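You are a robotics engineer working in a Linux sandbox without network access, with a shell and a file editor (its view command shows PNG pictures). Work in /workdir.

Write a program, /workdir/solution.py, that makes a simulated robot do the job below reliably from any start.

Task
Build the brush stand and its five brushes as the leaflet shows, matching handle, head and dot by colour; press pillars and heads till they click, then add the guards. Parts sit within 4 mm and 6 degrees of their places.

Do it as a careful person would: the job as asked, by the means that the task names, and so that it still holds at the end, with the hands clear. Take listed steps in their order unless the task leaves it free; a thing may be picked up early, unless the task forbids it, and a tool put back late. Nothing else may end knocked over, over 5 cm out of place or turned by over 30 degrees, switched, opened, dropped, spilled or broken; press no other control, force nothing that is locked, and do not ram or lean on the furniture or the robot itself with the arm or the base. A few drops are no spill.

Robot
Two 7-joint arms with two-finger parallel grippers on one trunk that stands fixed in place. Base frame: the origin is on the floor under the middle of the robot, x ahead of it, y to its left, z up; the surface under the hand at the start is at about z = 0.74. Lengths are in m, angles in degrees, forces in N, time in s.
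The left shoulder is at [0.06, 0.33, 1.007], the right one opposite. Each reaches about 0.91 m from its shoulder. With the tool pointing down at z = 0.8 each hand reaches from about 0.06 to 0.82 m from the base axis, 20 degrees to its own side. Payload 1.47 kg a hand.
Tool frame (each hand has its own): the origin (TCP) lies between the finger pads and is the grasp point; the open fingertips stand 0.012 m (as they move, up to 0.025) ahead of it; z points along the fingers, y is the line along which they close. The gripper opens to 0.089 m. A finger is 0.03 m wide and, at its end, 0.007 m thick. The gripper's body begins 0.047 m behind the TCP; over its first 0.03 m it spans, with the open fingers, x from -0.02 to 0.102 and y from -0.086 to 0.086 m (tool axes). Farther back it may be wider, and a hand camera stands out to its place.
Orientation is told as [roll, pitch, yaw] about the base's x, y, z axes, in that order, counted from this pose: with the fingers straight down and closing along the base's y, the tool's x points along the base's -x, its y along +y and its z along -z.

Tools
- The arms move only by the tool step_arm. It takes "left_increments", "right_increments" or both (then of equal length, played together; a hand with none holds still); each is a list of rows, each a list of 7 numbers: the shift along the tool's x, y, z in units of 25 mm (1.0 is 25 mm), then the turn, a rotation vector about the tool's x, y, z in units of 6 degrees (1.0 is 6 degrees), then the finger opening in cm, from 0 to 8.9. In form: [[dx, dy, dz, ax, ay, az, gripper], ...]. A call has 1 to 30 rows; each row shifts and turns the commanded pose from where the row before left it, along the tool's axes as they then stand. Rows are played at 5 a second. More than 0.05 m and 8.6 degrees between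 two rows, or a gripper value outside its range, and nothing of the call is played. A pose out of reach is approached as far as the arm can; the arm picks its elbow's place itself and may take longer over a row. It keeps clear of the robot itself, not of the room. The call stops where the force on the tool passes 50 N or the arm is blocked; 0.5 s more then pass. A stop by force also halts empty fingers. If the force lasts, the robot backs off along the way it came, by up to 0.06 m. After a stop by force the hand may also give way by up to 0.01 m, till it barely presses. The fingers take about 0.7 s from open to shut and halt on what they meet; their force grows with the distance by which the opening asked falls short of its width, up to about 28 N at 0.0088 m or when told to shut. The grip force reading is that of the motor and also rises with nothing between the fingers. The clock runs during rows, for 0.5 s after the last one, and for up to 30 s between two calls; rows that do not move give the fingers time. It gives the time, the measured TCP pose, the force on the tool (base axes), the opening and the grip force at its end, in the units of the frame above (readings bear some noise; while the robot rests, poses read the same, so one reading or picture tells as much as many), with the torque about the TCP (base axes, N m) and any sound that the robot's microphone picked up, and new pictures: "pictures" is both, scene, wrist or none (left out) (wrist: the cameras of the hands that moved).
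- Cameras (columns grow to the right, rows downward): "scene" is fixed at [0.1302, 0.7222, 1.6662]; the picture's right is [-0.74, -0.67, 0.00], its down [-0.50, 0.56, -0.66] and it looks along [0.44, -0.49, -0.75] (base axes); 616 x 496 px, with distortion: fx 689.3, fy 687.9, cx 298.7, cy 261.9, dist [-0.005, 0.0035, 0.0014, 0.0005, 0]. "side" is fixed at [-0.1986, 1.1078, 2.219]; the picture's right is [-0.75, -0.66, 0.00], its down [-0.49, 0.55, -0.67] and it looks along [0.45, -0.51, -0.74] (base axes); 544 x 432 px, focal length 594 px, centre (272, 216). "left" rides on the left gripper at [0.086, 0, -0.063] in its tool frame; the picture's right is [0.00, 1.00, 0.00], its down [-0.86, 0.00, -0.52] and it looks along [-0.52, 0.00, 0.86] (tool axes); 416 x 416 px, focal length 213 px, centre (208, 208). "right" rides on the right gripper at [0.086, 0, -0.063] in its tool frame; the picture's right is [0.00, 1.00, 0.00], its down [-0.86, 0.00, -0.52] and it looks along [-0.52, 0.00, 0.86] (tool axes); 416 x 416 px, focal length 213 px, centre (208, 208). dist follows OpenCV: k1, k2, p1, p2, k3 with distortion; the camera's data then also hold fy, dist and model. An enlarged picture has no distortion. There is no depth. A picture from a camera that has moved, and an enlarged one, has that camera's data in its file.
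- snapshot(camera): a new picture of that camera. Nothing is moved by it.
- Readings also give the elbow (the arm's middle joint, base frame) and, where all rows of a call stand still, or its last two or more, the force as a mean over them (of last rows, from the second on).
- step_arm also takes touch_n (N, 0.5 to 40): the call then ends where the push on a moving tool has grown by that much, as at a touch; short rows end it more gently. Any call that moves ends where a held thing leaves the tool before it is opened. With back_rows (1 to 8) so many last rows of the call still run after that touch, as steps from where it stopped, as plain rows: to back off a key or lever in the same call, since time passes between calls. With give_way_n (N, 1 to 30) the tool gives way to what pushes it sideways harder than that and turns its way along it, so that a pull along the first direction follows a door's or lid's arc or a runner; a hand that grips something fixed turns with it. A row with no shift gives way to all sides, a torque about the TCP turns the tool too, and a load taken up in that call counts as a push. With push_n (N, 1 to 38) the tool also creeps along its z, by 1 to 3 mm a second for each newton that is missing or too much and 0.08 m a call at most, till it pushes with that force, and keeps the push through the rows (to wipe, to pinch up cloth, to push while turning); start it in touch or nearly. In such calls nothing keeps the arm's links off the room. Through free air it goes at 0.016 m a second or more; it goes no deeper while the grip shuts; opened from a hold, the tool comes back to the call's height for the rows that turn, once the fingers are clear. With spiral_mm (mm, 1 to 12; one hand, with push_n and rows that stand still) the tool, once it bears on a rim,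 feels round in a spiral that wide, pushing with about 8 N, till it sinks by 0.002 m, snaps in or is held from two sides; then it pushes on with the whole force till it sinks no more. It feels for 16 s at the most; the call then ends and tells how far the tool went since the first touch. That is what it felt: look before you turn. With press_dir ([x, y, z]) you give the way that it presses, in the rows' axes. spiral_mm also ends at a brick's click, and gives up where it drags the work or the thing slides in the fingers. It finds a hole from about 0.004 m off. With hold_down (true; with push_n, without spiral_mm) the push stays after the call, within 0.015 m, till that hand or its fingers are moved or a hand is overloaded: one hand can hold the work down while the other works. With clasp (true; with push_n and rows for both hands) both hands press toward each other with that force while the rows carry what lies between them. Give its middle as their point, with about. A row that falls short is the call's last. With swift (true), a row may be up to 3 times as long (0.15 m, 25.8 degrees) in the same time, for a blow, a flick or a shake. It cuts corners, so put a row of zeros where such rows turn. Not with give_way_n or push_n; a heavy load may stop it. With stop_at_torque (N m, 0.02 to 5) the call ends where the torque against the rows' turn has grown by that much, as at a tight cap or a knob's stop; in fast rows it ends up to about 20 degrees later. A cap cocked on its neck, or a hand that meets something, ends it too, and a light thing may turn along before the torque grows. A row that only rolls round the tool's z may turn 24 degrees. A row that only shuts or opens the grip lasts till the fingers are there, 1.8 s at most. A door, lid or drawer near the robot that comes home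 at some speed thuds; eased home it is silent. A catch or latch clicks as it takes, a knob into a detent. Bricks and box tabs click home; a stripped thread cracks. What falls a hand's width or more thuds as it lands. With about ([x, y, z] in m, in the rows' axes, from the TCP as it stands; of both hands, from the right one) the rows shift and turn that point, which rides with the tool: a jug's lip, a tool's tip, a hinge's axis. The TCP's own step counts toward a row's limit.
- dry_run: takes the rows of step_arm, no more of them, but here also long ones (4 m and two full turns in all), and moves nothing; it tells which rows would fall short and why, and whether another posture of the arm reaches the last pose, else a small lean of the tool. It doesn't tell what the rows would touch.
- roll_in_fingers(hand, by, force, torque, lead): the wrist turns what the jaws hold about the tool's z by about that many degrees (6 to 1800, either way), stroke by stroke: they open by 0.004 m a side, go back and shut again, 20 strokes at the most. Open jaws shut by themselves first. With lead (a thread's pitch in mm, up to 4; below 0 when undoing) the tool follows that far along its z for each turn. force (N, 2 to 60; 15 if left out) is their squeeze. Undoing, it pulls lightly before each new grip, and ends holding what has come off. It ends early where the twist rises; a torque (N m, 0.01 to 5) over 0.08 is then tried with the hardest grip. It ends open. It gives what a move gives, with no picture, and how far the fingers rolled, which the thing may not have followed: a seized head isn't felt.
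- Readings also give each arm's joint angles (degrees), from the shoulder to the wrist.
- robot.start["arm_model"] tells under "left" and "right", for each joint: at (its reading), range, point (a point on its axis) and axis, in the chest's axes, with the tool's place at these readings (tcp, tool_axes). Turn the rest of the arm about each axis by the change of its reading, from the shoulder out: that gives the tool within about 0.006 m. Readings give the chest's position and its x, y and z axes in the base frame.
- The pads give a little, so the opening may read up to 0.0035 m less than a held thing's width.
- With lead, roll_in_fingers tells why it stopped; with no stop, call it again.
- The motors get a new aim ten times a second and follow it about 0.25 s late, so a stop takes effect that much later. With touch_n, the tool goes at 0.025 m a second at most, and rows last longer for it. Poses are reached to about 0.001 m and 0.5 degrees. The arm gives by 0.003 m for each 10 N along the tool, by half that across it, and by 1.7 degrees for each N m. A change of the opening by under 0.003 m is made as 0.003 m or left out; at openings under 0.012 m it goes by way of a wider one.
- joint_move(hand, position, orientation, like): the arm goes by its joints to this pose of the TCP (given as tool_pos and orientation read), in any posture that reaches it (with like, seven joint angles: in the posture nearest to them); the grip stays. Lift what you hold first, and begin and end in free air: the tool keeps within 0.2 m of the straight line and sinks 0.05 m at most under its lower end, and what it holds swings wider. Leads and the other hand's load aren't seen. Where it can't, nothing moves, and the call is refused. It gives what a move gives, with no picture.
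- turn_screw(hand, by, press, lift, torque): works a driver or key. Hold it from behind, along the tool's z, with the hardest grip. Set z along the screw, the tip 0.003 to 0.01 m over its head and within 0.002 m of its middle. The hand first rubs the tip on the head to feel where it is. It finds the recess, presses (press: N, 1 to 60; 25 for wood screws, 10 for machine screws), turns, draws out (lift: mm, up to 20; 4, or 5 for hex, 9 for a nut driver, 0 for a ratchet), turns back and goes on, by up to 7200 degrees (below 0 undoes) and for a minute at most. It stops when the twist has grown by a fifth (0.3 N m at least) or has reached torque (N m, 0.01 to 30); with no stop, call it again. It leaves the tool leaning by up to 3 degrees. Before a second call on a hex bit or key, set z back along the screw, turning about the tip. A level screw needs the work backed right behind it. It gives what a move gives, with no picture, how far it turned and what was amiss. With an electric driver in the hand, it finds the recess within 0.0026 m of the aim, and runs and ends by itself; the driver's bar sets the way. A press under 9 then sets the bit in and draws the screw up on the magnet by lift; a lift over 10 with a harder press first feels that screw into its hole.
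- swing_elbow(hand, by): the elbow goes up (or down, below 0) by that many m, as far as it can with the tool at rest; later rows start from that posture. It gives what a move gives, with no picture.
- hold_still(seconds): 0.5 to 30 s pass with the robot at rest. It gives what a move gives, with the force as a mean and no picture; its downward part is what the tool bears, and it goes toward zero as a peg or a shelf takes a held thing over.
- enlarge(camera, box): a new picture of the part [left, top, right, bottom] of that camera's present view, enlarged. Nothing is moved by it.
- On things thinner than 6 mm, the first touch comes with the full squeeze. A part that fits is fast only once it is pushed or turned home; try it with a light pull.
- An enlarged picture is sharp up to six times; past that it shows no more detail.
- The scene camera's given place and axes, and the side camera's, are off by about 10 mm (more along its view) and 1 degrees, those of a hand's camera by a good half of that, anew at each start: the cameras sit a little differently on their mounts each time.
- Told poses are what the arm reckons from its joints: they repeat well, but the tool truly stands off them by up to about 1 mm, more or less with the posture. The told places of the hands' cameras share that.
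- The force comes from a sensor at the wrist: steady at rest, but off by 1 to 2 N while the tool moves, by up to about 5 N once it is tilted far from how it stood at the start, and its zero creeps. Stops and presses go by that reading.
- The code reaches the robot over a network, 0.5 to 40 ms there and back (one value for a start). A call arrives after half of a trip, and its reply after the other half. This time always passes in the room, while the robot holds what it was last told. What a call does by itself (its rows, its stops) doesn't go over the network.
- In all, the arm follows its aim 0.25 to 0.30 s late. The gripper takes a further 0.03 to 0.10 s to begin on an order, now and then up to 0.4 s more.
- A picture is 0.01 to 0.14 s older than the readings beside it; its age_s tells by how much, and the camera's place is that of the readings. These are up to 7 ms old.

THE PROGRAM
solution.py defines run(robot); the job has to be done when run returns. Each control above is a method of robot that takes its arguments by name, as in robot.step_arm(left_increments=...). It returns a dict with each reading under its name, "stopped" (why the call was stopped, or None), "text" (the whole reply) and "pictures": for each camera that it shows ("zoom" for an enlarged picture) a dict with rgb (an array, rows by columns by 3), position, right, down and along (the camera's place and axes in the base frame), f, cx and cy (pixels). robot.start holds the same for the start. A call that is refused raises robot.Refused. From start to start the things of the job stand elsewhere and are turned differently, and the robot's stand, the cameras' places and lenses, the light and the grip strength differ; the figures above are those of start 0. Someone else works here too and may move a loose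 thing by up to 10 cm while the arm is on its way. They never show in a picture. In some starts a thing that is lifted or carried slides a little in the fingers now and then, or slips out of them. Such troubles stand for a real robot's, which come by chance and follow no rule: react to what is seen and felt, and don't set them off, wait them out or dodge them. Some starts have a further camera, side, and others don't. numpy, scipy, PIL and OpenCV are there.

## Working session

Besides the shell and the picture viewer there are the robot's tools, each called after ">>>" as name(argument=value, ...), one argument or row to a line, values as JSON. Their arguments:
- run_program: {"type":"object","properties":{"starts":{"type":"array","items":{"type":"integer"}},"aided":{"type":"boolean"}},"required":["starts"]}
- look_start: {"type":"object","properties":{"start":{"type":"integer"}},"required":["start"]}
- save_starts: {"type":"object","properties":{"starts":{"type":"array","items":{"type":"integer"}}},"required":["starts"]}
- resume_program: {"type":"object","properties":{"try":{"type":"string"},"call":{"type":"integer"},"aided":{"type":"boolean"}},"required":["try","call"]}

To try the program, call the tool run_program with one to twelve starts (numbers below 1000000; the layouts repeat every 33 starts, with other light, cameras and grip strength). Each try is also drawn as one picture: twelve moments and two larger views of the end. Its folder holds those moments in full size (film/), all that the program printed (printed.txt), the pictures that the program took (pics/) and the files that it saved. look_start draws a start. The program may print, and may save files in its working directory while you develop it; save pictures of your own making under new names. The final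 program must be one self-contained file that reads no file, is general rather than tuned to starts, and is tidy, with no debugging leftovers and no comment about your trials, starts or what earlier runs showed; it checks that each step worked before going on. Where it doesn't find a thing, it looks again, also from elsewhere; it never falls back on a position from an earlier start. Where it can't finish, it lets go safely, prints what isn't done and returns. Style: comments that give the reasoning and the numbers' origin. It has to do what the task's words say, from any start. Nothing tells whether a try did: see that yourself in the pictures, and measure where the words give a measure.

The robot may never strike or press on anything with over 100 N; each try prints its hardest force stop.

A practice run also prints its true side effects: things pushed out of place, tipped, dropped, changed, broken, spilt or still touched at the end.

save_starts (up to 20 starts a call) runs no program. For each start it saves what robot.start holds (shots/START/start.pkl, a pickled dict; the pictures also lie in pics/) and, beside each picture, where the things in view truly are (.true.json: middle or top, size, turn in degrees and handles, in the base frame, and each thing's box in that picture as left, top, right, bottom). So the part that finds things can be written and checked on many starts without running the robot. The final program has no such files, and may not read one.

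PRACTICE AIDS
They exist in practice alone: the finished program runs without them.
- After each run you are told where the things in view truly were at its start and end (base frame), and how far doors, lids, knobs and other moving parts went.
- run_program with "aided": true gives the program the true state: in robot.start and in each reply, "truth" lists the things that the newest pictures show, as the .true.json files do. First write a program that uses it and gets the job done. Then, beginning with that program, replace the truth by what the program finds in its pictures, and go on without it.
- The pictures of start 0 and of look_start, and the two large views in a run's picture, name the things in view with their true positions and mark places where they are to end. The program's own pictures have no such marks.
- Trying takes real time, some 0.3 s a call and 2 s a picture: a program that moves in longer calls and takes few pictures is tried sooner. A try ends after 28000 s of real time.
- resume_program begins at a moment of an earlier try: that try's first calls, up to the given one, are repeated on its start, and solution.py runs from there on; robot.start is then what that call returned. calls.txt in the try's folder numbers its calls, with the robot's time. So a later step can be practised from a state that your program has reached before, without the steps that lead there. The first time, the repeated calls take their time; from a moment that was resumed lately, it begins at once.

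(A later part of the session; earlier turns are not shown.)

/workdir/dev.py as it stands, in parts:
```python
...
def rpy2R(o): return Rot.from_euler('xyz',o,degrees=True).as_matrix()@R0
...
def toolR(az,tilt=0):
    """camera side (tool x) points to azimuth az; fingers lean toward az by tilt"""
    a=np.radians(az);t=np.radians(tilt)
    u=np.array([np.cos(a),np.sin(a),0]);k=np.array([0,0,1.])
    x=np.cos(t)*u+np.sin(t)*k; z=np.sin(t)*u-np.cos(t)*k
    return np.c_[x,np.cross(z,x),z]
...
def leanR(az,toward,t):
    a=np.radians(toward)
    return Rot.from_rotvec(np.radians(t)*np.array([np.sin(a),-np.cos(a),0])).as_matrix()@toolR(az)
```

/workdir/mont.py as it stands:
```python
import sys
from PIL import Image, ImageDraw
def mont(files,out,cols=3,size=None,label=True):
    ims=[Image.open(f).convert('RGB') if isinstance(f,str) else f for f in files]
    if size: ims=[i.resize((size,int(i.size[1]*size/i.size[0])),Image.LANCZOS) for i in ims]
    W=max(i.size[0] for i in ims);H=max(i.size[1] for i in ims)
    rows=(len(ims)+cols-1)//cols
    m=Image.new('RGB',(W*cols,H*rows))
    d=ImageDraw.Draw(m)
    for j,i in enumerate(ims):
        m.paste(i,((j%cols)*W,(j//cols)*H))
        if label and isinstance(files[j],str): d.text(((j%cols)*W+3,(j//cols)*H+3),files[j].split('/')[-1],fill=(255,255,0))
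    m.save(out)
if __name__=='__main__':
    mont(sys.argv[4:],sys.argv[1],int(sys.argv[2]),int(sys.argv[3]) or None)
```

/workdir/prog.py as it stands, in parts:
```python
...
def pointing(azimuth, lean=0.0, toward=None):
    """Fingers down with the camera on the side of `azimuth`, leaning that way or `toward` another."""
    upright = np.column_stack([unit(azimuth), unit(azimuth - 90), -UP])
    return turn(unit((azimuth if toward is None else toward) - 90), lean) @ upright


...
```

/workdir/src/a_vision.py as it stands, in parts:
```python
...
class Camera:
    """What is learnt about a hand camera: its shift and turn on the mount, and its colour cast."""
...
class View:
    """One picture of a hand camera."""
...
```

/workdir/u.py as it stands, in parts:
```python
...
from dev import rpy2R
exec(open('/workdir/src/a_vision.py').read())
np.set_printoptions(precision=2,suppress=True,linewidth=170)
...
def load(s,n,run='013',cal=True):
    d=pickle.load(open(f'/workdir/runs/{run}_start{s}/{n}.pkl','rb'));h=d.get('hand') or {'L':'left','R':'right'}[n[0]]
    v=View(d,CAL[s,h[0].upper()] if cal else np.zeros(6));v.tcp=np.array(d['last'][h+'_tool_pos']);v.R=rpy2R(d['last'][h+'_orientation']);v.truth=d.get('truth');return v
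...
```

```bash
            ahead = np.array([0.7, 0.28 * arm.sign, TRAY_RIM])   # the middle of that arm's reach on the table
            self.trays[arm] = self.find_board(arm, TRAY, "tray", ahead, 0.25, zoom=None)

    def find_stand(self, arm):
        """Once the plate is on, it hides the base, and handles fill its holes."""
        around = self.stand.pos if self.stand else sum(tray.pos for tray in self.trays.values()) / 2
        if self.plated:
            plate = self.find_board(arm, PLATE, "stand", at_level(around, PLATE_TOP), 0.13, 0.21, BOARD_GLIMPSED)
            self.stand = Sighting(at_level(plate.pos, BASE_TOP), self.stand.yaw + wrap(plate.yaw - self.stand.yaw, 180))
        else:
            self.stand = self.find_board(arm, BASE, "base", at_level(around, BASE_TOP), 0.15, 0.22)

    def learn_camera(self, arm):
        """Calibrate a hand camera on the base, and read the dots with it.

        Views from three sides part the camera's shift from the base's place; two far apart
        give its turn.
        """
        self.use(arm)
        if self.stand is None:
            self.find_stand(arm)
        middle, outward = self.stand.pos, arm.outward(self.stand.pos)
        views = [arm.overlook(middle, 0.15, aside=0.08)]
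        for side in (80, 0, -80):
            rot = pointing(outward + side, 20, toward=outward)
            arm.travel(arm.within_reach(middle - 0.1 * rot[:, 2], rot), rot, level=0)
            views.append(arm.look(middle, 0.12))
        views.append(arm.overlook(middle, 0.15, aside=-0.08))
        sightings = [BASE.search(view, middle, 0.03, depth=7 * MM, level=False) for view in views]
        error, stand, misfit = calibrate(views, sightings)
        if min(base.score for base in sightings) < BOARD_GLIMPSED or misfit > MM:
            raise Trouble("the base did not keep still")
        arm.camera.error, self.stand = error, stand
        # The base is white; the darkest picture of it is the least burnt out.
        bare = np.array([stand.point(x * MM, -DOT_ROW * MM) for x in HOLES])
        arm.camera.white = min((np.median(view.colours(bare), axis=0) for view in views[::4]), key=max)
        dots = np.array([stand.point(x * MM, DOT_ROW * MM) + ring(3 * MM, 12)[0] for x in HOLES])
        self.dots[arm] = np.median(np.hstack([view.hues(dots)[0] for view in views[::4]]), axis=1)
        self.trays[arm] = self.find_board(arm, TRAY, "tray", self.trays[arm].pos, 0.05, 0.2)

    def share_work(self):
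        """The arm on the plate's side builds the frame; the other has the heads and guards."""
        scores = {}
        for arm in self.arms[::-1]:
            self.use(arm)
            around = at_level(self.trays[arm].pos, PLATE_LOOSE)
            scores[arm] = PLATE.search(arm.overlook(around, 0.2), around, 0.15).score
        self.finisher, self.builder = sorted(self.arms, key=scores.get)

    def find_part(self, arm, kind, tint):
        """Two pictures 0.18 m apart agree only on a part of the right height."""
        tray = self.trays[arm]
        around = at_level(tray.pos, TRAY_FLOOR)
        for radius in (TRAY.length / 2, TRAY.length / 2 + NUDGE):
            if arm not in self.surveys or radius > TRAY.length / 2:
                self.surveys[arm] = [arm.overlook(around, radius + 0.04, aside) for aside in (0.09, -0.09)]
            for found in kind.shape.search(self.surveys[arm], around, radius, tint):
                if found.score > PART_SEEN and all(apart(found.pos, spot) > 0.01 for spot in self.misled):
                    on_tray = cv2.pointPolygonTest(np.float32(TRAY.corners(tray)[:, :2]), tuple(found.pos[:2]), False) > 0
                    return at_level(found.pos, TRAY_FLOOR if on_tray else TABLE)
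        raise Trouble(f"no such {kind.name} is to be seen")

    # ------------------------------------------------------------ the base

    def better_place(self):
        """The nearest place for the base at which both hands can work upright, or as good as there is.

        It must lie between the trays, where the table is known to be free, and so must the way there.
        """
        trays = [TRAY.corners(tray) for tray in self.trays.values()]
        room = cv2.convexHull(np.float32(np.vstack([*trays, BASE.corners(self.stand)])[:, :2]))
        moves = lattice(span(0.2, 0.01), span(0.12, 0.01), [0], np.arange(-90, 91, 10))
        places, along = self.stand.pos + moves[:, :3], unit(self.stand.yaw + moves[:, 3])
        farthest = np.max([apart(places + x * MM * along, arm.shoulder)
                           for arm, row in ((self.builder, PEGS), (self.finisher, HOLES)) for x in row], axis=0)
        # An upright hand at carrying height reaches 0.69 m. Little gain is not worth a move.
        costs = np.maximum(farthest, 0.66) + 0.1 * apart(places, self.stand.pos) + 1e-4 * abs(moves[:, 3])
        costs[~moves.any(1)] -= 0.01

        def is_free(move, share, gap, overhang):
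            corners = BASE.corners(Sighting(self.stand.pos + share * move[:3], self.stand.yaw + share * move[3]))
            return (min(clearance(corners, tray) for tray in trays) > gap
                    and min(cv2.pointPolygonTest(room, tuple(corner[:2]), True) for corner in corners) > -overhang)

        for move in moves[costs.argsort()]:
            if not move.any() or (is_free(move, 1, 0.015, MM) and all(is_free(move, k / 5, 0, 0.01) for k in (1, 2, 3, 4))):
                return move[:3], move[3]

    def set_base(self):
        shift, twist = self.better_place()
        if not shift.any() and not twist:
            return
        arm = min(self.arms, key=lambda arm: apart(self.stand.pos, arm.shoulder))
        self.use(arm)
        ahead = arm.outward(self.stand.pos) - twist / 2
        azimuth = ahead + wrap(self.stand.yaw - ahead, 180)

        def grip(lean):   # the tips, 20 mm ahead at this opening, go 11 mm down its 16 mm side
            rot = pointing(azimuth, lean)
            pos = self.stand.pos + (0.012 * np.sin(np.radians(lean)) - 0.011) * UP - 0.02 * rot[:, 2]
            return [(pos, rot), (pos + 0.05 * UP, rot)]

        (pos, rot), hover = least_lean(arm, map(grip, range(0, 32, 2)))
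        arm.opening = WIDE_OPEN
        arm.travel(*hover, level=CLEAR + FINGERTIPS)
        seen = BASE.refine(arm.look(self.stand.pos, 0.12), self.stand)
        if seen.score < BOARD_GLIMPSED or apart(seen.pos, self.stand.pos) > 4 * MM:
            raise Trouble("the base is not where it was")
        arm.take(pos, BASE.width, "base")
        arm.taken_from = None   # whatever happens, it is set down where it then is
        goal = self.stand.pos + shift + turn(UP, twist) @ (pos - self.stand.pos)
        try:
            arm.move((pos + 0.02 * UP, rot), (goal + 0.02 * UP, turn(UP, twist) @ rot), step=0.02)
        finally:
            self.stand = Sighting(at_level(arm.pos, BASE_TOP), self.stand.yaw + twist)
            arm.lower(pos[2] - 3 * MM, force=8)   # more than its weight, 6 N, which comes off the hand first
            arm.release(0.025)
        self.find_stand(arm)

    # ------------------------------------------------------------ the plate

    def take_plate(self, arm):
        """Take it across its middle, leaning sideways as little as the reach allows.

        Beyond 18 degrees the far fingertip would miss its 6 mm edge.
        """
        around = at_level(self.trays[arm].pos, PLATE_LOOSE)
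        plate = self.find_board(arm, PLATE, "plate", around, 0.15, 0.2)
        outward = arm.outward(plate.pos)
        azimuth = outward - 90 * arm.sign + wrap(plate.yaw - outward + 90 * arm.sign, 180)

        def grip(lean):   # upright, the tips go 4.5 mm below it; leaning, the near one dips by itself
            rot = pointing(azimuth, lean, toward=azimuth + 90 * arm.sign)
            past = max(4 * MM, 7.5 * MM - lean * 0.7 * MM)
            pos = plate.pos - PLATE_THICKNESS / 2 * UP + (past - 0.0235) * rot[:, 2]
            return [(pos, rot), (pos + 0.025 * UP, rot)]

        (pos, rot), hover = least_lean(arm, map(grip, range(19)), margin=0.005)
        arm.opening = PLATE.width + 0.012
        arm.travel(arm.within_reach(pos + 0.06 * UP, rot), rot, level=CLEAR + FINGERTIPS)
        seen = PLATE.refine(arm.look(plate.pos, 0.13), plate)
        if seen.score < BOARD_GLIMPSED:
            raise Trouble("the plate is not where it was")
        arm.move((hover[0] + seen.pos - plate.pos, rot))
        arm.take(pos + seen.pos - plate.pos, PLATE.width, "plate")
        middle, axes = arm.rot.T @ (seen.pos - arm.pos), arm.rot.T @ turn(UP, seen.yaw)
        arm.move((arm.pos + 0.02 * UP, rot))
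        return middle, axes

    def see_held_plate(self, arm, view, middle, axes):
        """Where the plate now is in the fingers: it may have slid, swivelled or tipped along its length."""
        pos, rot = arm.pos + arm.rot @ middle, arm.rot @ axes

        def poses(fits):
            return pos + fits[:, :3], turn(UP, fits[:, 3]) @ turn(rot[:, 1], fits[:, 4]) @ rot

        fit = np.zeros(5)
        for step in (1.5 * MM, 0.4 * MM):
            fit = climb(lambda fits: PLATE.score(view, *poses(fits), 0.8 * step), fit, [step] * 3 + [step / (2 * MM)] * 2)
        if PLATE.score(view, *poses(fit[None]), 0.3 * MM)[0] < BOARD_GLIMPSED:
            raise Trouble("the plate has shifted in the fingers")
        pos, rot = (value[0] for value in poses(fit[None]))
        return arm.rot.T @ (pos - arm.pos), arm.rot.T @ rot

    def fit_plate(self):
        arm = self.builder
        self.use(arm)
        middle, axes = self.take_plate(arm)
        level = HANDLES.height + TRAY_FLOOR + 0.05   # the TCP, with the plate clear of the handles in their rack

        def levelled():
            """The orientation in which the plate lies level and along the stand."""
            along = arm.rot @ axes[:, 0]
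            tip = turn(unit(bearing(along) + 90), np.degrees(np.arcsin(along[2])))
            return turn(UP, wrap(self.stand.yaw - bearing(along), 180)) @ tip @ arm.aim

        for _ in range(3):
            # Held 60 mm to the near side, the plate lets the camera see the base too.
            rot, outward = levelled(), arm.outward(self.stand.pos)
            beside = -0.06 * unit(outward + wrap(self.stand.yaw + 90 - outward, 180))
            arm.travel(at_level(self.stand.pos + beside, PLATE_TOP + 0.04) - rot @ middle, rot, level)
            view = arm.look(at_level(self.stand.pos + beside / 2, PLATE_TOP + 0.02), 0.13)
            middle, axes = self.see_held_plate(arm, view, middle, axes)
            base = BASE.refine(view, self.stand)
            if base.score < BOARD_GLIMPSED:
                self.find_stand(arm)
                continue
            self.stand = base
            arm.move((arm.pos - beside, levelled()))
            goal = at_level(base.pos, PLATE_TOP) - arm.rot @ middle
            if self.insert(arm, goal, PEG_HEIGHT):
                break
        else:
            raise Trouble("the plate does not go on to the pillars")
        arm.release(0.01)
        arm.rise(arm.pos[2] + 0.07)
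        self.plated = True
        top = Sighting(at_level(self.stand.pos, PLATE_TOP), self.stand.yaw)
        seen = PLATE.refine(arm.look(top.pos, 0.13), top)
        if seen.score < BOARD_GLIMPSED or apart(seen.pos, top.pos) > 4 * MM:
            raise Unfinished("the plate did not stay on the pillars")

    # ------------------------------------------------------------ the round parts

    def plan_grip(self, arm, kind, foot, seat):
        """The hand's orientations for taking and for fitting a part: the same lean, so it stays upright.

        In a crowded row the fingers close across the row, but 20 to 40 degrees off square, so
        that the next brush does not hide the target from the camera.
        """
        azimuths = arm.outward(seat) + np.array(sorted(range(-80, 81, 5), key=abs))
        if kind.crowded:
            azimuths = azimuths[abs(abs(wrap(azimuths - self.stand.yaw, 180)) - 30) <= 10]

        def grip(lean):
            rots = pointing(arm.outward(foot), lean), pointing(azimuths[0], lean)
            return [(at_level(place, level) + grip_offset(kind, rot), rot)
                    for place, rot in zip((foot, seat), rots) for level in (place[2], CLEAR)]

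        poses = least_lean(arm, map(grip, range(0, 32, 2)))
        return poses[0][1], poses[2][1]

    def take_part(self, arm, kind, foot, rot, tint):
        """Tells where the part's foot is in the tool's frame."""
        offset, radius = grip_offset(kind, rot), max(0.035, 0.6 * kind.height)
        arm.opening = kind.width + 0.016
        arm.travel(foot + offset + (kind.height - kind.tips + 0.015) * UP, rot, level=CLEAR + FINGERTIPS)
        seen = kind.shape.near([arm.look(foot + kind.height / 2 * UP, radius)], foot, 0.012, tint)
        if seen.score < PART_SEEN:
            self.misled.append(foot)
            raise Trouble(f"the {kind.name} is not where it was seen")
        arm.take(seen.pos + offset, kind.width, kind.name)
        view = arm.look(seen.pos + kind.height / 2 * UP, radius)
        held = kind.shape.near([view], seen.pos, 3 * MM, free=self.between_fingers(arm))
        hold = arm.rot.T @ (held.pos - arm.pos)
        arm.move((arm.pos + 0.02 * UP, rot), step=0.01)   # gently off its peg
        return hold

    @staticmethod
    def between_fingers(arm):
        return lambda points: abs((points - arm.pos) @ arm.rot[:, 1]) < arm.width / 2 + MM

    def see_held_part(self, arm, kind, hold):
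        """Where the part now is in the fingers. One picture cannot tell a slide downward from one
        toward the camera; it is taken to be downward, as its weight pulls."""
        foot = arm.pos + arm.rot @ hold
        view = arm.look(foot + kind.height / 2 * UP, max(0.035, 0.6 * kind.height))
        slides = lattice([0], span(1.5 * MM, 0.5 * MM), np.arange(-12, 3, 0.5) * MM)
        seen = kind.held.fit([view], foot, slides, axes=np.array([arm.rot[:, 0], arm.rot[:, 1], UP]),
                             free=self.between_fingers(arm))
        if seen.score < PART_SEEN:
            raise Trouble(f"the {kind.name} has shifted in the fingers")
        return arm.rot.T @ (seen.pos - arm.pos)

    def see_target(self, arm, kind, seat, hold):
        foot = arm.pos + arm.rot @ hold
        view = arm.look(seat + (kind.entry - 0.01) * UP, 0.035)
        eye = view.pose()[0]
        return kind.target.near([view], at_level(seat, kind.target_level), 8 * MM,
                                free=lambda points: ~kind.held.hides(points - foot, eye - foot))

    def insert(self, arm, goal, entry, clicks=False):
        """Lower what is held till the TCP is at its goal. Tells whether it went home."""
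        arm.clicked = False
        arm.settle(goal + (entry + 4 * MM) * UP)
        arm.lower(goal[2] - 3 * MM)
        for feeling in (False, True):
            if feeling:
                arm.feel_in()
            if clicks:
                arm.press()
            if arm.pos[2] - goal[2] < 3 * MM and (arm.clicked or not clicks):
                return True
        return False

    def fit_part(self, arm, kind, x, tint):
        def seat():
            return at_level(self.stand.point(x * MM), kind.seat)

        self.use(arm)
        foot = self.find_part(arm, kind, tint)
        taking, fitting = self.plan_grip(arm, kind, foot, seat())
        hold = self.take_part(arm, kind, foot, taking, tint)
        self.misled.append(foot)   # the pictures of the tray still show it there
        for _ in range(3):
            # From 25 mm above the entry, the camera sees the target past the part in the fingers.
            arm.travel(seat() + (kind.entry + 0.025) * UP - fitting @ hold, fitting, level=CLEAR - (fitting @ hold)[2])
            hold = self.see_held_part(arm, kind, hold)
            target = self.see_target(arm, kind, seat(), hold)
            if target.score < PART_SEEN:
                self.find_stand(arm)
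                continue
            self.stand.pos = self.stand.pos + (target.pos - seat()) * FLAT
            if self.insert(arm, seat() - arm.rot @ hold, kind.entry, kind.clicks):
                break
        else:
            raise Trouble(f"the {kind.name} does not go into its place")
        arm.release(7 * MM)   # no wider, with neighbours 37 mm away
        arm.rise(arm.pos[2] + kind.height - kind.tips + 0.02)
        view = arm.look(seat() + kind.height / 2 * UP, max(0.035, 0.6 * kind.height))
        seen = kind.shape.near([view], seat(), 8 * MM)
        if seen.score < PART_SEEN or apart(seen.pos, seat()) > 4 * MM:
            raise Unfinished(f"the {kind.name} did not stay in its place")

    # ------------------------------------------------------------ the whole

    def steps(self):
        """The steps by name, in the leaflet's order; each is worked out when its turn comes."""
        yield "finding the trays", self.find_trays
        for arm in self.arms[::-1]:
            yield f"calibrating the {arm.side} camera", partial(self.learn_camera, arm)
        yield "finding the plate", self.share_work
        yield "setting the base", self.set_base
        for x in PEGS:
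            yield "the pillars", partial(self.fit_part, self.builder, PILLARS, x, COPPER)
        yield "the plate", self.fit_plate
        for arm, kind in ((self.builder, HANDLES), (self.finisher, HEADS), (self.finisher, GUARDS)):
            # From near to far, so that the side the camera looks from is still free.
            for i in sorted(range(5), key=lambda i: apart(self.stand.point(HOLES[i] * MM), arm.shoulder)):
                tint = COLOURLESS if kind is GUARDS else Tint(self.dots[arm][i])
                yield f"the {kind.name}s", partial(self.fit_part, arm, kind, HOLES[i], tint)

    def let_go(self):
        """Put back what is still held, and lift the hands clear."""
        for arm in self.arms:
            if arm.taken_from and arm.width > 5 * MM:
                pos, rot, opening = arm.taken_from
                arm.travel(arm.within_reach(pos + 0.06 * UP, rot), rot, level=pos[2] + CLEAR - TRAY_FLOOR)
                arm.settle(pos + 0.02 * UP)
                arm.lower(pos[2])
                arm.grip(opening)
            arm.taken_from = None
            arm.rise(CLEAR + FINGERTIPS)

    def attempt(self, step, tries=4):
        for left in range(tries - 1, -1, -1):
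            try:
                return step()
            except Trouble:
                if not left:
                    raise
                self.let_go()
                self.surveys, self.misled = {}, []
                if self.stand:
                    self.find_stand(min(self.arms, key=lambda arm: apart(arm.pos, self.stand.pos)))


def run(robot):
    job, name = Job(robot), None
    try:
        for name, step in job.steps():
            job.attempt(step)
        print("The brush stand is built.")
    except (Trouble, Unfinished, robot.Refused) as trouble:
        print(f"Not done: {name} and all that comes after; {trouble}.")
    try:
        job.let_go()
        for arm in job.arms:
            arm.park()
    except (Trouble, robot.Refused) as trouble:
        print(f"The hands could not be cleared: {trouble}.")
E
python - <<'E'
s=open('/workdir/src/a_vision.py').read()
s=s.replace('''    """A step did not go as it should; it may be tried again."""
''','''    """A step did not go as it should; it may be tried again."""


class Unfinished(Exception):
    """A step failed in a way that trying again cannot mend."""
''').replace("from dataclasses import dataclass\n","from dataclasses import dataclass\nfrom functools import partial\n").replace("least_squares, linear_sum_assignment","least_squares")
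s=s.replace("def search(self, view, around, radius, depth=0.0):","def search(self, view, around, radius, depth=0.0):")
s=s.replace('''        best = max(fits, key=lambda fit: fit.score)
        return Sighting(at_level(best.pos, around[2]), wrap(best.yaw), best.score)
''','''        return max(fits, key=lambda fit: fit.score)
''')
open('/workdir/src/a_vision.py','w').write(s)
s=open('/workdir/src/c_job.py').read()
s=s.replace(", depth=7 * MM, level=False)",", depth=7 * MM)").replace("""            if found.score > least:
                return found
""","""            if found.score > least:
                return Sighting(at_level(found.pos, around[2]), found.yaw)
""")
open('/workdir/src/c_job.py','w').write(s)
E
cat > build.sh <<'E'
#!/bin/bash
cd /workdir && cat src/a_vision.py src/b_arm.py src/c_job.py > prog.py && python -m pyflakes prog.py 2>/dev/null; python -c "import prog" && wc -l prog.py
E
chmod +x build.sh; ./build.sh
cat > wrap.py <<'E'
"""dev wrapper: logs calls and fits, saves pictures"""
import sys,pickle,time,traceback,os
sys.path.insert(0,'/workdir')
import numpy as np, importlib
import prog as P
LOG=None;STATE={'n':0,'truth':[],'t':0}
def log(*a):
    global LOG
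    if LOG is None: LOG=open('log.txt','w')
    print(*a,file=LOG,flush=True)
class Proxy:
    def __init__(s,r): s.r=r;s.start=r.start;s.Refused=r.Refused;s.calls=0;s.last=r.start
    def __getattr__(s,name):
        def f(**kw):
            s.calls+=1
            try: r=getattr(s.r,name)(**kw)
            except s.r.Refused as e: log('REFUSED',name,e);raise
            if name in('snapshot','enlarge'):
                STATE['n']+=1;STATE['truth']=r.get('truth',[])
                d=dict(next(iter(r['pictures'].values())));d['hand']=kw['camera'];d['truth']=STATE['truth']
                d['last']={k:v for k,v in s.last.items() if k not in('pictures','text','arm_model','truth')}
                fr=sys._getframe(2);tag=fr.f_code.co_name
                if tag in('overlook','<listcomp>'): tag=fr.f_back.f_code.co_name
                cam=sys._getframe(1).f_locals['self'].camera;d['error']=cam.error;d['white']=cam.white
                STATE['pic']=f"{STATE['n']:03d}_{STATE.get('step','')}_{tag}"
                pickle.dump(d,open(STATE['pic']+'.pkl','wb'));log('  LOOK',STATE['pic'],'call',s.calls)
            else:
                s.last=r;STATE['t']=r['time_s']
                if name!='hold_still':
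                    h=kw.get('hand') or ('left' if 'left_increments' in kw else 'right')
                    extra=[l for l in r['text'].split('\n') if not l.startswith(('left_','right_','chest','time_s','left joints','right joints','stopped','stops so'))]
                    who=[f.name for f in traceback.extract_stack()[-6:-1] if f.name not in('play','move','g')][-1]
                    log('  ',s.calls,who,h[0],r['time_s'],r[h+'_tool_pos'],r[h+'_orientation'],'F',r[h+'_wrist_force'],'w',r[h+'_grip_width'],(r['stopped'] or '')[:110],extra or '')
            return r
        return f
NAMES={id(v):k for k,v in vars(P).items() if isinstance(v,(P.Board,P.Turned))}
TRUE={'BASE':'base','PLATE':'plate','PILLAR':'pillar','HANDLE':'handle','WHOLE_HANDLE':'handle','HEAD':'head','GUARD':'guard'}
def vs(name,f):
    c=[t for t in STATE['truth'] if TRUE.get(name,'?') in t['name']]
    if not c: return ''
    t=min(c,key=lambda t:P.apart(np.array(t['centre']),f.pos));d=f.pos-t['centre']
    if P.apart(d,0*d)>.03 and name=='HEAD': return ''
    z=f.pos[2]-t['foot_top_z'][1 if name in('BASE','PLATE') else 0]
    return f"vs truth {d[0]*1000:.1f} {d[1]*1000:.1f} {z*1000:.1f}"+(f" yaw {P.wrap(f.yaw-t['yaw'],180):.1f}" if name in('BASE','PLATE') else '')+f" tilt {t['tilt']}"
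def hook(cls,meth,quiet=()):
    orig=getattr(cls,meth)
    def g(self,*a,**k):
        r=orig(self,*a,**k)
        names=[f.name for f in traceback.extract_stack()[-7:-1]]
        if not any(q in names for q in quiet):
            name=NAMES.get(id(self),'?');f=r[0] if isinstance(r,list) else r
            g0=a[1].pos if isinstance(a[1],P.Sighting) else a[1]
            who=[n for n in names if n not in('near','g','<listcomp>')][-1]
            log(f"FIT {who} {name} {f.score:.2f}",f.pos.round(4),f"{f.yaw:.1f}",'d',((f.pos-g0)*1000).round(1),vs(name,f),
                [(round(float(x.score),2),int(P.apart(x.pos,f.pos)*1000)) for x in r[1:9]] if isinstance(r,list) else '')
        return r
    setattr(cls,meth,g)
hook(P.Board,'search');hook(P.Board,'refine',('search',));hook(P.Turned,'search');hook(P.Turned,'fit',('search','circles_seen'))
def tell(obj,meth,fmt):
    orig=getattr(obj,meth)
    def g(*a,**k):
        r=orig(*a,**k);log(fmt(r,*a));return r
    setattr(obj,meth,g)
tell(P,'calibrate',lambda r,*a:f"CAL {(r[0][:3]*1000).round(1)} {np.degrees(r[0][3:]).round(2)} worst {r[2]*1000:.2f} {vs('BASE',r[1])}")
tell(P.Job,'better_place',lambda r,j:f"PLACE {j.stand.pos.round(3)} {j.stand.yaw:.0f} move {r}")
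tell(P.Job,'insert',lambda r,j,arm,goal,*a:f"INSERT {STATE.get('step')} {r} gap {(arm.pos[2]-goal[2])*1000:.1f}")
tell(P.Arm,'lower',lambda r,*a:f"  lowered {r*1000:.1f}")
tell(P,'least_lean',lambda r,*a:f"LEAN {np.degrees(np.arccos(min(1,-r[0][1][2,2]))):.0f}")
tell(P.Job,'see_held_plate',lambda r,j,arm,v,m,ax:f"HELDPLATE {((r[0]-m)*1000).round(1)} {P.Rotation.from_matrix(ax.T@r[1]).as_rotvec(degrees=True).round(1)} "+vs('PLATE',P.Sighting(arm.pos+arm.rot@r[0],P.bearing(arm.rot@r[1][:,0]))))
_steps=P.Job.steps
def steps(self):
    for i,(name,step) in enumerate(_steps(self)):
        def g(step=step,name=name,i=i):
            STATE['step']=f"{i:02d}{name.split()[-1]}";log('STEP',STATE['step'],'t',STATE['t'])
            try: return step()
            except (P.Trouble,P.Unfinished) as e: log('TROUBLE',STATE['step'],e);print(STATE['step'],e);raise
        yield name,g
P.Job.steps=steps
def run(robot):
    t=time.time();P.run(Proxy(robot));log('END real %.0f'%(time.time()-t))
E
cat > solution.py <<'E'
import sys
sys.path.insert(0,'/workdir')
from wrap import run
E
python -c "import wrap"
```

```text
[0.0002, 0.0, 1.0071] [[1.0, 0.0004, 0.0], [-0.0004, 1.0, 0.0], [0.0, 0.0, 1.0]]
[-0.0001, -0.0, 1.0072] [[1.0, 0.0, 0.0], [0.0, 1.0, 0.0], [0.0, 0.0, 1.0]]
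[0.0, -0.0001, 1.0072] [[1.0, 0.0004, 0.0], [-0.0004, 1.0, 0.0], [0.0, 0.0, 1.0]]
[0.0001, 0.0001, 1.0071] [[1.0, 0.0, 0.0], [0.0, 1.0, 0.0], [0.0, 0.0, 1.0]]
1009 prog.py
```

```bash
cd /workdir && python - <<'E'
import prog as P,dev,numpy as np
print(np.abs(P.pointing(33,12)-dev.toolR(33,12)).max(),np.abs(P.pointing(33,12,100)-dev.leanR(33,100,12)).max(),np.abs(P.pointing(180)-dev.R0).max())
E
```

```text
2.220446049250313e-16 6.938893903907228e-18 1.2246467991473532e-16
```

>>> run_program(
  starts=[0,15,4],
  aided=true,
)

```text
start 0: the program ran to its end; ended at 285 s after 172 calls; force stops 0; side effects: none; picture: runs/015_start0/film.png
truly, at the start (base frame, m): brush stand base middle [0.683, 0.119, 0.752], turned -17.0 degrees; holder plate middle [0.727, 0.418, 0.756], turned -96.0 degrees; pink brush handle middle [0.579, 0.433, 0.788], turned -96.0 degrees; clear brush guard middle [0.669, -0.042, 0.764], turned -87.0 degrees; teal brush handle middle [0.569, 0.33, 0.788], turned -96.0 degrees; clear brush guard middle [0.672, -0.094, 0.764], turned -87.0 degrees; yellow brush handle middle [0.59, 0.537, 0.788], turned -96.0 degrees; clear brush guard middle [0.675, -0.146, 0.764], turned -87.0 degrees; purple brush handle middle [0.574, 0.382, 0.788], turned -96.0 degrees; clear brush guard middle [0.678, -0.198, 0.764], turned -87.0 degrees; orange brush handle middle [0.585, 0.485, 0.788], turned -96.0 degrees; clear brush guard middle [0.681, -0.25, 0.764], turned -87.0 degrees; stand pillar middle [0.655, 0.466, 0.766], turned -96.0 degrees; stand pillar middle [0.647, 0.386, 0.766], turned -96.0 degrees; pink blending brush head middle [0.588, -0.203, 0.767], turned -87.0 degrees; teal flat top brush head middle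 [0.579, -0.047, 0.762], turned -87.0 degrees
truly, at the end (base frame, m): brush stand base middle [0.587, 0.117, 0.752], turned -47.0 degrees; holder plate middle [0.727, 0.418, 0.756], turned -96.0 degrees; pink brush handle middle [0.579, 0.433, 0.788], turned -97.0 degrees; clear brush guard middle [0.669, -0.042, 0.764], turned -87.0 degrees; teal brush handle middle [0.569, 0.33, 0.788], turned -96.0 degrees; clear brush guard middle [0.672, -0.094, 0.764], turned -87.0 degrees; yellow brush handle middle [0.59, 0.537, 0.788], turned -96.0 degrees; clear brush guard middle [0.675, -0.146, 0.764], turned -87.0 degrees; purple brush handle middle [0.574, 0.382, 0.788], turned -96.0 degrees; clear brush guard middle [0.678, -0.198, 0.764], turned -87.0 degrees; orange brush handle middle [0.585, 0.485, 0.788], turned -96.0 degrees; clear brush guard middle [0.681, -0.25, 0.764], turned -87.0 degrees; stand pillar middle [0.655, 0.466, 0.766], turned -96.0 degrees; stand pillar middle [0.519, 0.19, 0.779], turned -118.0 degrees; pink blending brush head middle [0.588, -0.203, 0.767], turned -87.0 degrees; teal flat top brush head middle [0.579, -0.047, 0.762], turned -87.0 degrees
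04base the base is not where it was
06pillars the fingers met something above the pillar
06pillars the fingers met something above the pillar
06pillars the fingers met something above the pillar
06pillars the fingers met something above the pillar
Not done: the pillars and all that comes after; the fingers met something above the pillar.

start 15: the program ran to its end; ended at 293 s after 170 calls; force stops 0; side effects: none; picture: runs/015_start15/film.png
truly, at the start (base frame, m): brush stand base middle [0.762, 0.061, 0.752], turned 162.0 degrees; holder plate middle [0.845, 0.338, 0.756], turned -100.0 degrees; pink brush handle middle [0.699, 0.363, 0.788], turned -100.0 degrees; clear brush guard middle [0.739, -0.109, 0.764], turned -80.0 degrees; teal brush handle middle [0.681, 0.261, 0.788], turned -100.0 degrees; clear brush guard middle [0.748, -0.16, 0.764], turned -80.0 degrees; yellow brush handle middle [0.717, 0.466, 0.788], turned -100.0 degrees; clear brush guard middle [0.757, -0.211, 0.764], turned -80.0 degrees; purple brush handle middle [0.69, 0.312, 0.788], turned -100.0 degrees; clear brush guard middle [0.767, -0.263, 0.764], turned -80.0 degrees; orange brush handle middle [0.708, 0.414, 0.788], turned -100.0 degrees; clear brush guard middle [0.776, -0.314, 0.764], turned -80.0 degrees; stand pillar middle [0.777, 0.39, 0.766], turned -100.0 degrees; stand pillar middle [0.763, 0.311, 0.766], turned -100.0 degrees; pink blending brush head middle [0.678, -0.279, 0.767], turned -80.0 degrees; teal flat top brush head middle [0.65, -0.125, 0.762], turned -80.0 degrees
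truly, at the end (base frame, m): brush stand base middle [0.643, 0.039, 0.752], turned 103.0 degrees; holder plate middle [0.845, 0.338, 0.756], turned -100.0 degrees; pink brush handle middle [0.699, 0.364, 0.788], turned -101.0 degrees; clear brush guard middle [0.739, -0.109, 0.764], turned -80.0 degrees; teal brush handle middle [0.681, 0.261, 0.788], turned -100.0 degrees; clear brush guard middle [0.748, -0.16, 0.764], turned -80.0 degrees; yellow brush handle middle [0.717, 0.465, 0.788], turned -100.0 degrees; clear brush guard middle [0.757, -0.211, 0.764], turned -80.0 degrees; purple brush handle middle [0.69, 0.312, 0.788], turned -100.0 degrees; clear brush guard middle [0.767, -0.263, 0.764], turned -80.0 degrees; orange brush handle middle [0.708, 0.414, 0.788], turned -100.0 degrees; clear brush guard middle [0.776, -0.314, 0.764], turned -80.0 degrees; stand pillar middle [0.777, 0.39, 0.766], turned -100.0 degrees; stand pillar middle [0.666, -0.058, 0.779], turned -132.0 degrees; pink blending brush head middle [0.678, -0.279, 0.767], turned -80.0 degrees; teal flat top brush head middle [0.65, -0.125, 0.762], turned -80.0 degrees
06pillars the fingers met something above the pillar
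06pillars the fingers met something above the pillar
06pillars the fingers met something above the pillar
06pillars the fingers met something above the pillar
Not done: the pillars and all that comes after; the fingers met something above the pillar.

start 4: the program ran to its end; ended at 294 s after 172 calls; force stops 0; side effects: none; picture: runs/015_start4/film.png
truly, at the start (base frame, m): brush stand base middle [0.718, -0.021, 0.752], turned -39.0 degrees; holder plate middle [0.83, 0.286, 0.756], turned -92.0 degrees; pink brush handle middle [0.682, 0.292, 0.788], turned -92.0 degrees; clear brush guard middle [0.76, -0.237, 0.764], turned -84.0 degrees; teal brush handle middle [0.678, 0.188, 0.788], turned -92.0 degrees; clear brush guard middle [0.766, -0.289, 0.764], turned -84.0 degrees; yellow brush handle middle [0.687, 0.396, 0.788], turned -92.0 degrees; clear brush guard middle [0.771, -0.34, 0.764], turned -84.0 degrees; purple brush handle middle [0.68, 0.24, 0.788], turned -92.0 degrees; clear brush guard middle [0.777, -0.392, 0.764], turned -84.0 degrees; orange brush handle middle [0.685, 0.344, 0.788], turned -92.0 degrees; clear brush guard middle [0.782, -0.444, 0.764], turned -84.0 degrees; stand pillar middle [0.756, 0.329, 0.766], turned -92.0 degrees; stand pillar middle [0.753, 0.249, 0.766], turned -92.0 degrees; pink blending brush head middle [0.687, -0.402, 0.767], turned -84.0 degrees; teal flat top brush head middle [0.671, -0.247, 0.762], turned -84.0 degrees
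truly, at the end (base frame, m): brush stand base middle [0.628, 0.018, 0.752], turned -89.0 degrees; holder plate middle [0.833, 0.286, 0.756], turned -93.0 degrees; pink brush handle middle [0.685, 0.292, 0.788], turned -93.0 degrees; clear brush guard middle [0.76, -0.237, 0.764], turned -84.0 degrees; teal brush handle middle [0.68, 0.188, 0.788], turned -93.0 degrees; clear brush guard middle [0.766, -0.289, 0.764], turned -84.0 degrees; yellow brush handle middle [0.689, 0.396, 0.788], turned -93.0 degrees; clear brush guard middle [0.771, -0.34, 0.764], turned -84.0 degrees; purple brush handle middle [0.683, 0.24, 0.788], turned -93.0 degrees; clear brush guard middle [0.777, -0.392, 0.764], turned -84.0 degrees; orange brush handle middle [0.687, 0.344, 0.788], turned -93.0 degrees; clear brush guard middle [0.782, -0.444, 0.764], turned -84.0 degrees; stand pillar middle [0.759, 0.329, 0.766], turned -93.0 degrees; stand pillar middle [0.626, 0.118, 0.779], turned -104.0 degrees; pink blending brush head middle [0.687, -0.402, 0.767], turned -84.0 degrees; teal flat top brush head middle [0.671, -0.247, 0.762], turned -84.0 degrees
06pillars the fingers met something above the pillar
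06pillars the fingers met something above the pillar
06pillars the fingers met something above the pillar
06pillars the fingers met something above the pillar
Not done: the pillars and all that comes after; the fingers met something above the pillar.
```

```bash
cd /workdir && grep -v "^  " runs/015_start0/log.txt | cut -c1-200 | head -60; grep -A42 "STEP 05" runs/015_start0/log.txt | grep "^  " | cut -c1-170 | tail -32
```

```text
STEP 00trays t 0
FIT find_board TRAY 0.76 [0.6366 0.4215 0.7441] 84.6 d [-63.4 141.5  -7.9]  
FIT find_board TRAY 0.74 [ 0.6544 -0.163   0.7555] 183.5 d [-45.6 117.    3.5]  
STEP 01camera t 21.4
FIT find_board BASE 0.76 [0.6906 0.1159 0.764 ] 343.1 d [ 45.1 -13.4   8. ] vs truth 7.6 -3.1 -1.0 yaw 0.1 tilt 0 
FIT learn_camera BASE 0.79 [0.6907 0.1157 0.7633] 343.0 d [ 0.2 -0.2  7.3] vs truth 7.7 -3.3 -1.7 yaw 0.0 tilt 0 
FIT learn_camera BASE 0.79 [0.686  0.1273 0.7626] 343.4 d [-4.6 11.4  6.6] vs truth 3.0 8.3 -2.4 yaw 0.4 tilt 0 
FIT learn_camera BASE 0.78 [0.6913 0.1181 0.762 ] 343.0 d [0.7 2.2 6. ] vs truth 8.3 -0.9 -3.0 yaw 0.0 tilt 0 
FIT learn_camera BASE 0.78 [0.6836 0.1119 0.7583] 343.1 d [-7.  -4.   2.3] vs truth 0.6 -7.1 -6.7 yaw 0.1 tilt 0 
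FIT learn_camera BASE 0.79 [0.691  0.1155 0.7634] 343.2 d [ 0.5 -0.4  7.4] vs truth 8.0 -3.5 -1.6 yaw 0.2 tilt 0 
CAL [-6.7 -0.   6.9] [-0.79  0.24 -0.03] worst 0.24 vs truth 1.7 1.9 -9.0 yaw 0.2 tilt 0
FIT find_board TRAY 0.70 [ 0.6469 -0.1467  0.752 ] 183.4 d [-7.4 16.2  0. ]  
STEP 02camera t 64.3
FIT learn_camera BASE 0.78 [0.6833 0.1194 0.7476] 343.7 d [-1.4 -1.5 -8.4] vs truth 0.3 0.4 -17.4 yaw 0.7 tilt 0 
FIT learn_camera BASE 0.72 [0.6839 0.1143 0.7487] 343.6 d [-0.8 -6.6 -7.3] vs truth 0.9 -4.7 -16.3 yaw 0.6 tilt 0 
FIT learn_camera BASE 0.78 [0.682  0.1198 0.747 ] 343.7 d [-2.7 -1.1 -9. ] vs truth -1.0 0.8 -18.0 yaw 0.7 tilt 0 
FIT learn_camera BASE 0.75 [0.6871 0.1233 0.7485] 343.6 d [ 2.4  2.4 -7.5] vs truth 4.1 4.3 -16.5 yaw 0.6 tilt 0 
FIT learn_camera BASE 0.77 [0.682  0.1191 0.7465] 343.8 d [-2.7 -1.8 -9.5] vs truth -1.0 0.1 -18.5 yaw 0.8 tilt 0 
CAL [ 1.  -1.1 -9.3] [-0.27 -0.32  0.44] worst 0.16 vs truth 0.7 0.4 -9.0 yaw 0.2 tilt 0
FIT find_board TRAY 0.75 [0.6389 0.4259 0.752 ] 173.8 d [2.3 4.4 0. ]  
STEP 03plate t 100.2
FIT share_work PLATE 0.18 [ 0.6159 -0.0384  0.759 ] 183.0 d [-31.  108.3   0. ] vs truth -111.1 -456.4 0.0 yaw -81.0 tilt 0 
FIT share_work PLATE 0.78 [0.7266 0.4177 0.759 ] 264.1 d [87.7 -8.2  0. ] vs truth -0.4 -0.3 0.0 yaw 0.1 tilt 0 
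STEP 04base t 114.7
PLACE [0.684 0.119 0.756] 343 move (array([-0.1,  0. ,  0. ]), np.float64(-40.0))
LEAN 0
FIT set_base BASE 0.17 [0.685  0.1223 0.756 ] 342.4 d [1.3 2.9 0. ] vs truth -63.0 44.3 -9.0 yaw -0.6 tilt 0 
TROUBLE 04base the base is not where it was
FIT find_board BASE 0.75 [0.7481 0.078  0.756 ] 342.6 d [ 64.4 -41.4   0. ] vs truth 0.1 -0.0 -9.0 yaw -0.4 tilt 0 
STEP 04base t 125.1
PLACE [0.748 0.078 0.756] 343 move (array([-0.16,  0.04,  0.  ]), np.float64(-30.0))
LEAN 6
FIT set_base BASE 0.76 [0.7484 0.0784 0.756 ] 342.6 d [0.3 0.4 0. ] vs truth 0.4 0.4 -9.0 yaw -0.4 tilt 0 
FIT find_board BASE 0.75 [0.5879 0.1171 0.756 ] 312.6 d [ 2.  -1.2  0. ] vs truth 0.9 0.1 -9.0 yaw -0.4 tilt 0 
STEP 05pillars t 147.2
FIT find_part PILLAR 0.26 [0.6469 0.3859 0.744 ] 0.0 d [  8. -40.   0.] vs truth -0.1 -0.1 0.0 tilt 0 [(0.25, 0), (0.25, 0), (0.25, 0), (0.24, 114), (0.24, 80), (0.2, 137), (0.19, 137), (0.18, 137)]
LEAN 0
FIT take_part PILLAR 0.35 [0.6474 0.3858 0.744 ] 0.0 d [ 0.5 -0.1  0. ] vs truth 0.4 -0.2 0.0 tilt 0 
FIT take_part PILLAR 0.43 [0.6473 0.3861 0.744 ] 0.0 d [-0.1  0.3  0. ] vs truth 0.3 0.1 0.0 tilt 0 
FIT see_held_part PILLAR 0.46 [0.5205 0.1905 0.7908] 0.0 d [ 0.1  0.5 -0.4] vs truth 0.5 -0.5 -0.2 tilt 0 
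FIT see_target PEG 0.62 [0.5203 0.1904 0.756 ] 0.0 d [ 0.1 -0.3  0. ]  
INSERT 05pillars True gap -0.7
FIT fit_part PILLAR 0.61 [0.5196 0.1905 0.756 ] 0.0 d [-0.7  0.1  0. ] vs truth 0.6 0.5 0.0 tilt 0 
STEP 06pillars t 190.0
FIT find_part PILLAR 0.26 [0.6469 0.3859 0.744 ] 0.0 d [  8. -40.   0.] vs truth -8.1 -80.1 0.0 tilt 0 [(0.25, 0), (0.25, 0), (0.25, 0), (0.24, 114), (0.24, 80), (0.2, 137), (0.19, 137), (0.18, 137)]
LEAN 0
FIT take_part PILLAR 0.34 [0.5669 0.4806 0.744 ] 0.0 d [-15.9  -0.5   0. ] vs truth -88.1 14.6 0.0 tilt 0 
TROUBLE 06pillars the fingers met something above the pillar
FIT find_board BASE 0.72 [0.5873 0.1171 0.756 ] 312.8 d [-0.7  0.3  0. ] vs truth 0.3 0.1 -9.0 yaw -0.2 tilt 0 
STEP 06pillars t 208.0
FIT find_part PILLAR 0.24 [0.5833 0.481  0.744 ] 0.0 d [-55.6  55.1   0. ] vs truth -71.7 15.0 0.0 tilt 0 [(0.24, 0), (0.22, 73), (0.17, 26), (0.17, 26), (0.15, 25), (0.13, 66), (0.13, 66), (0.13, 73)
LEAN 0
FIT take_part PILLAR 0.33 [0.5665 0.4807 0.744 ] 0.0 d [-16.8  -0.3   0. ] vs truth -88.5 14.7 0.0 tilt 0 
TROUBLE 06pillars the fingers met something above the pillar
FIT find_board BASE 0.72 [0.5875 0.1169 0.756 ] 312.8 d [ 0.1 -0.2  0. ] vs truth 0.5 -0.1 -9.0 yaw -0.2 tilt 0 
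STEP 06pillars t 233.5
FIT find_part PILLAR 0.25 [0.5825 0.4804 0.744 ] 0.0 d [-56.4  54.5   0. ] vs truth -72.5 14.4 0.0 tilt 0 [(0.25, 0), (0.24, 74), (0.18, 27), (0.14, 74), (0.14, 73), (0.13, 67), (0.13, 39), (0.12, 19)
LEAN 0
FIT take_part PILLAR 0.32 [0.5671 0.4807 0.744 ] 0.0 d [-15.4   0.3   0. ] vs truth -87.9 14.7 0.0 tilt 0 
TROUBLE 06pillars the fingers met something above the pillar
   81 travel l 152.5 [0.5386, 0.5151, 1.0198] [0.2, 20.0, -179.9] F [-0.3, -1.1, 0.0] w 0.0848  
  LOOK 022_05pillars_find_part call 83
   84 travel l 155.6 [0.5385, 0.3354, 1.0196] [0.2, 20.0, -179.9] F [0.1, -1.1, -0.3] w 0.0848  
  LOOK 023_05pillars_find_part call 86
   87 travel l 164.7 [0.6472, 0.3859, 0.8287] [-0.2, -0.1, -174.6] F [-0.6, -0.8, 0.5] w 0.0317  
  LOOK 024_05pillars_take_part call 89
   90 settle l 166.4 [0.647, 0.3857, 0.8291] [-0.2, 0.0, -174.6] F [-0.5, -0.9, 0.3] w 0.0317  
   91 settle l 167.2 [0.6481, 0.3858, 0.829] [-0.2, -0.1, -174.6] F [-0.4, -0.5, 0.5] w 0.0317  
   92 settle l 167.9 [0.6473, 0.3858, 0.8291] [-0.2, 0.0, -174.6] F [-0.7, -0.7, 0.4] w 0.0317  
   93 lower l 170.2 [0.6467, 0.3857, 0.785] [-0.2, 0.0, -174.6] F [-0.6, -0.7, 0.3] w 0.0317  
  lowered 0.0
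   94 grip l 171.4 [0.6468, 0.3857, 0.7849] [-0.2, 0.0, -174.6] F [-0.5, -0.7, 0.2] w 0.0157  
  LOOK 025_05pillars_take_part call 96
   97 take_part l 173.6 [0.6466, 0.3857, 0.8052] [-0.2, 0.0, -174.7] F [-0.4, -0.5, -0.2] w 0.0157  
   98 travel l 176.7 [0.5197, 0.19, 0.8321] [0.1, 0.1, 163.0] F [-0.5, -0.8, -0.7] w 0.0157  
  LOOK 026_05pillars_see_held_part call 100
  LOOK 027_05pillars_see_target call 102
   103 settle l 179.6 [0.5193, 0.19, 0.8099] [0.1, 0.1, 163.0] F [-0.6, -0.6, -0.2] w 0.0157  
   104 settle l 180.3 [0.5197, 0.191, 0.8092] [0.1, 0.0, 163.0] F [-0.4, -0.7, -0.4] w 0.0157  
   105 settle l 181.0 [0.5191, 0.1905, 0.8103] [0.1, 0.0, 163.0] F [0.1, -0.9, -0.2] w 0.0157  
   106 lower l 182.5 [0.5193, 0.1905, 0.7985] [0.1, 0.0, 163.0] F [0.1, -0.8, 1.2] w 0.0157 stopped in row 4 (left hand): the force on the tool changed by as much as was 
  lowered 4.6
   107 press l 183.2 [0.5198, 0.1903, 0.7985] [0.1, 0.2, 163.1] F [-0.1, -0.4, 5.2] w 0.0157  
   108 press l 184.0 [0.5198, 0.1903, 0.7984] [0.1, 0.3, 163.0] F [-1.0, -0.6, 10.7] w 0.0157  
   109 press l 184.7 [0.5199, 0.1902, 0.7981] [0.1, 0.2, 163.0] F [-1.9, 0.3, 16.1] w 0.0157  
   110 press l 185.4 [0.5199, 0.1902, 0.7981] [0.1, 0.3, 163.0] F [-3.2, 0.2, 21.1] w 0.0157  
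   111 press l 186.1 [0.5195, 0.1903, 0.7962] [-0.1, 0.0, 163.0] F [-3.3, 1.0, 22.4] w 0.0157  ['heard: snap']
   112 press l 187.0 [0.519, 0.1903, 0.7962] [0.0, 0.0, 163.0] F [1.4, -1.1, -2.6] w 0.0157  
   113 grip l 187.9 [0.5193, 0.1903, 0.7973] [0.0, 0.1, 163.0] F [-0.3, -0.8, -0.3] w 0.0223  
   114 rise l 189.0 [0.5189, 0.1903, 0.8463] [0.0, 0.1, 163.0] F [-0.4, -1.2, 0.2] w 0.0229  
  LOOK 028_05pillars_fit_part call 116
```

```bash
cd /workdir && grep END runs/015*/log.txt; cat >> u.py <<'E'
def ld(f):
    d=pickle.load(open(f,'rb'));c=Camera();c.error=d['error'];c.white=d['white'];h=d['hand']
    v=View(d,c);v.tcp=np.array(d['last'][h+'_tool_pos']);v.R=rpy2R(d['last'][h+'_orientation']);v.truth=d.get('truth');v.width=d['last'][h+'_grip_width'];return v
def im(f): return Image.fromarray(pickle.load(open(f,'rb'))['rgb'])
E
sed -i "s#exec(open('/workdir/src/a_vision.py').read())#from prog import *#" u.py
python - <<'E'
from u import *
fs=[f for s in(0,15,4) for f in sorted(glob.glob(f'runs/015_start{s}/*05pillars_find_part.pkl'))[:2]]
mont([im(f).resize((554,554),Image.BICUBIC) for f in fs],'tmp/a.png',3)
E
```

```text
runs/015_start0/log.txt:END real 334
runs/015_start15/log.txt:END real 342
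runs/015_start4/log.txt:END real 340
```

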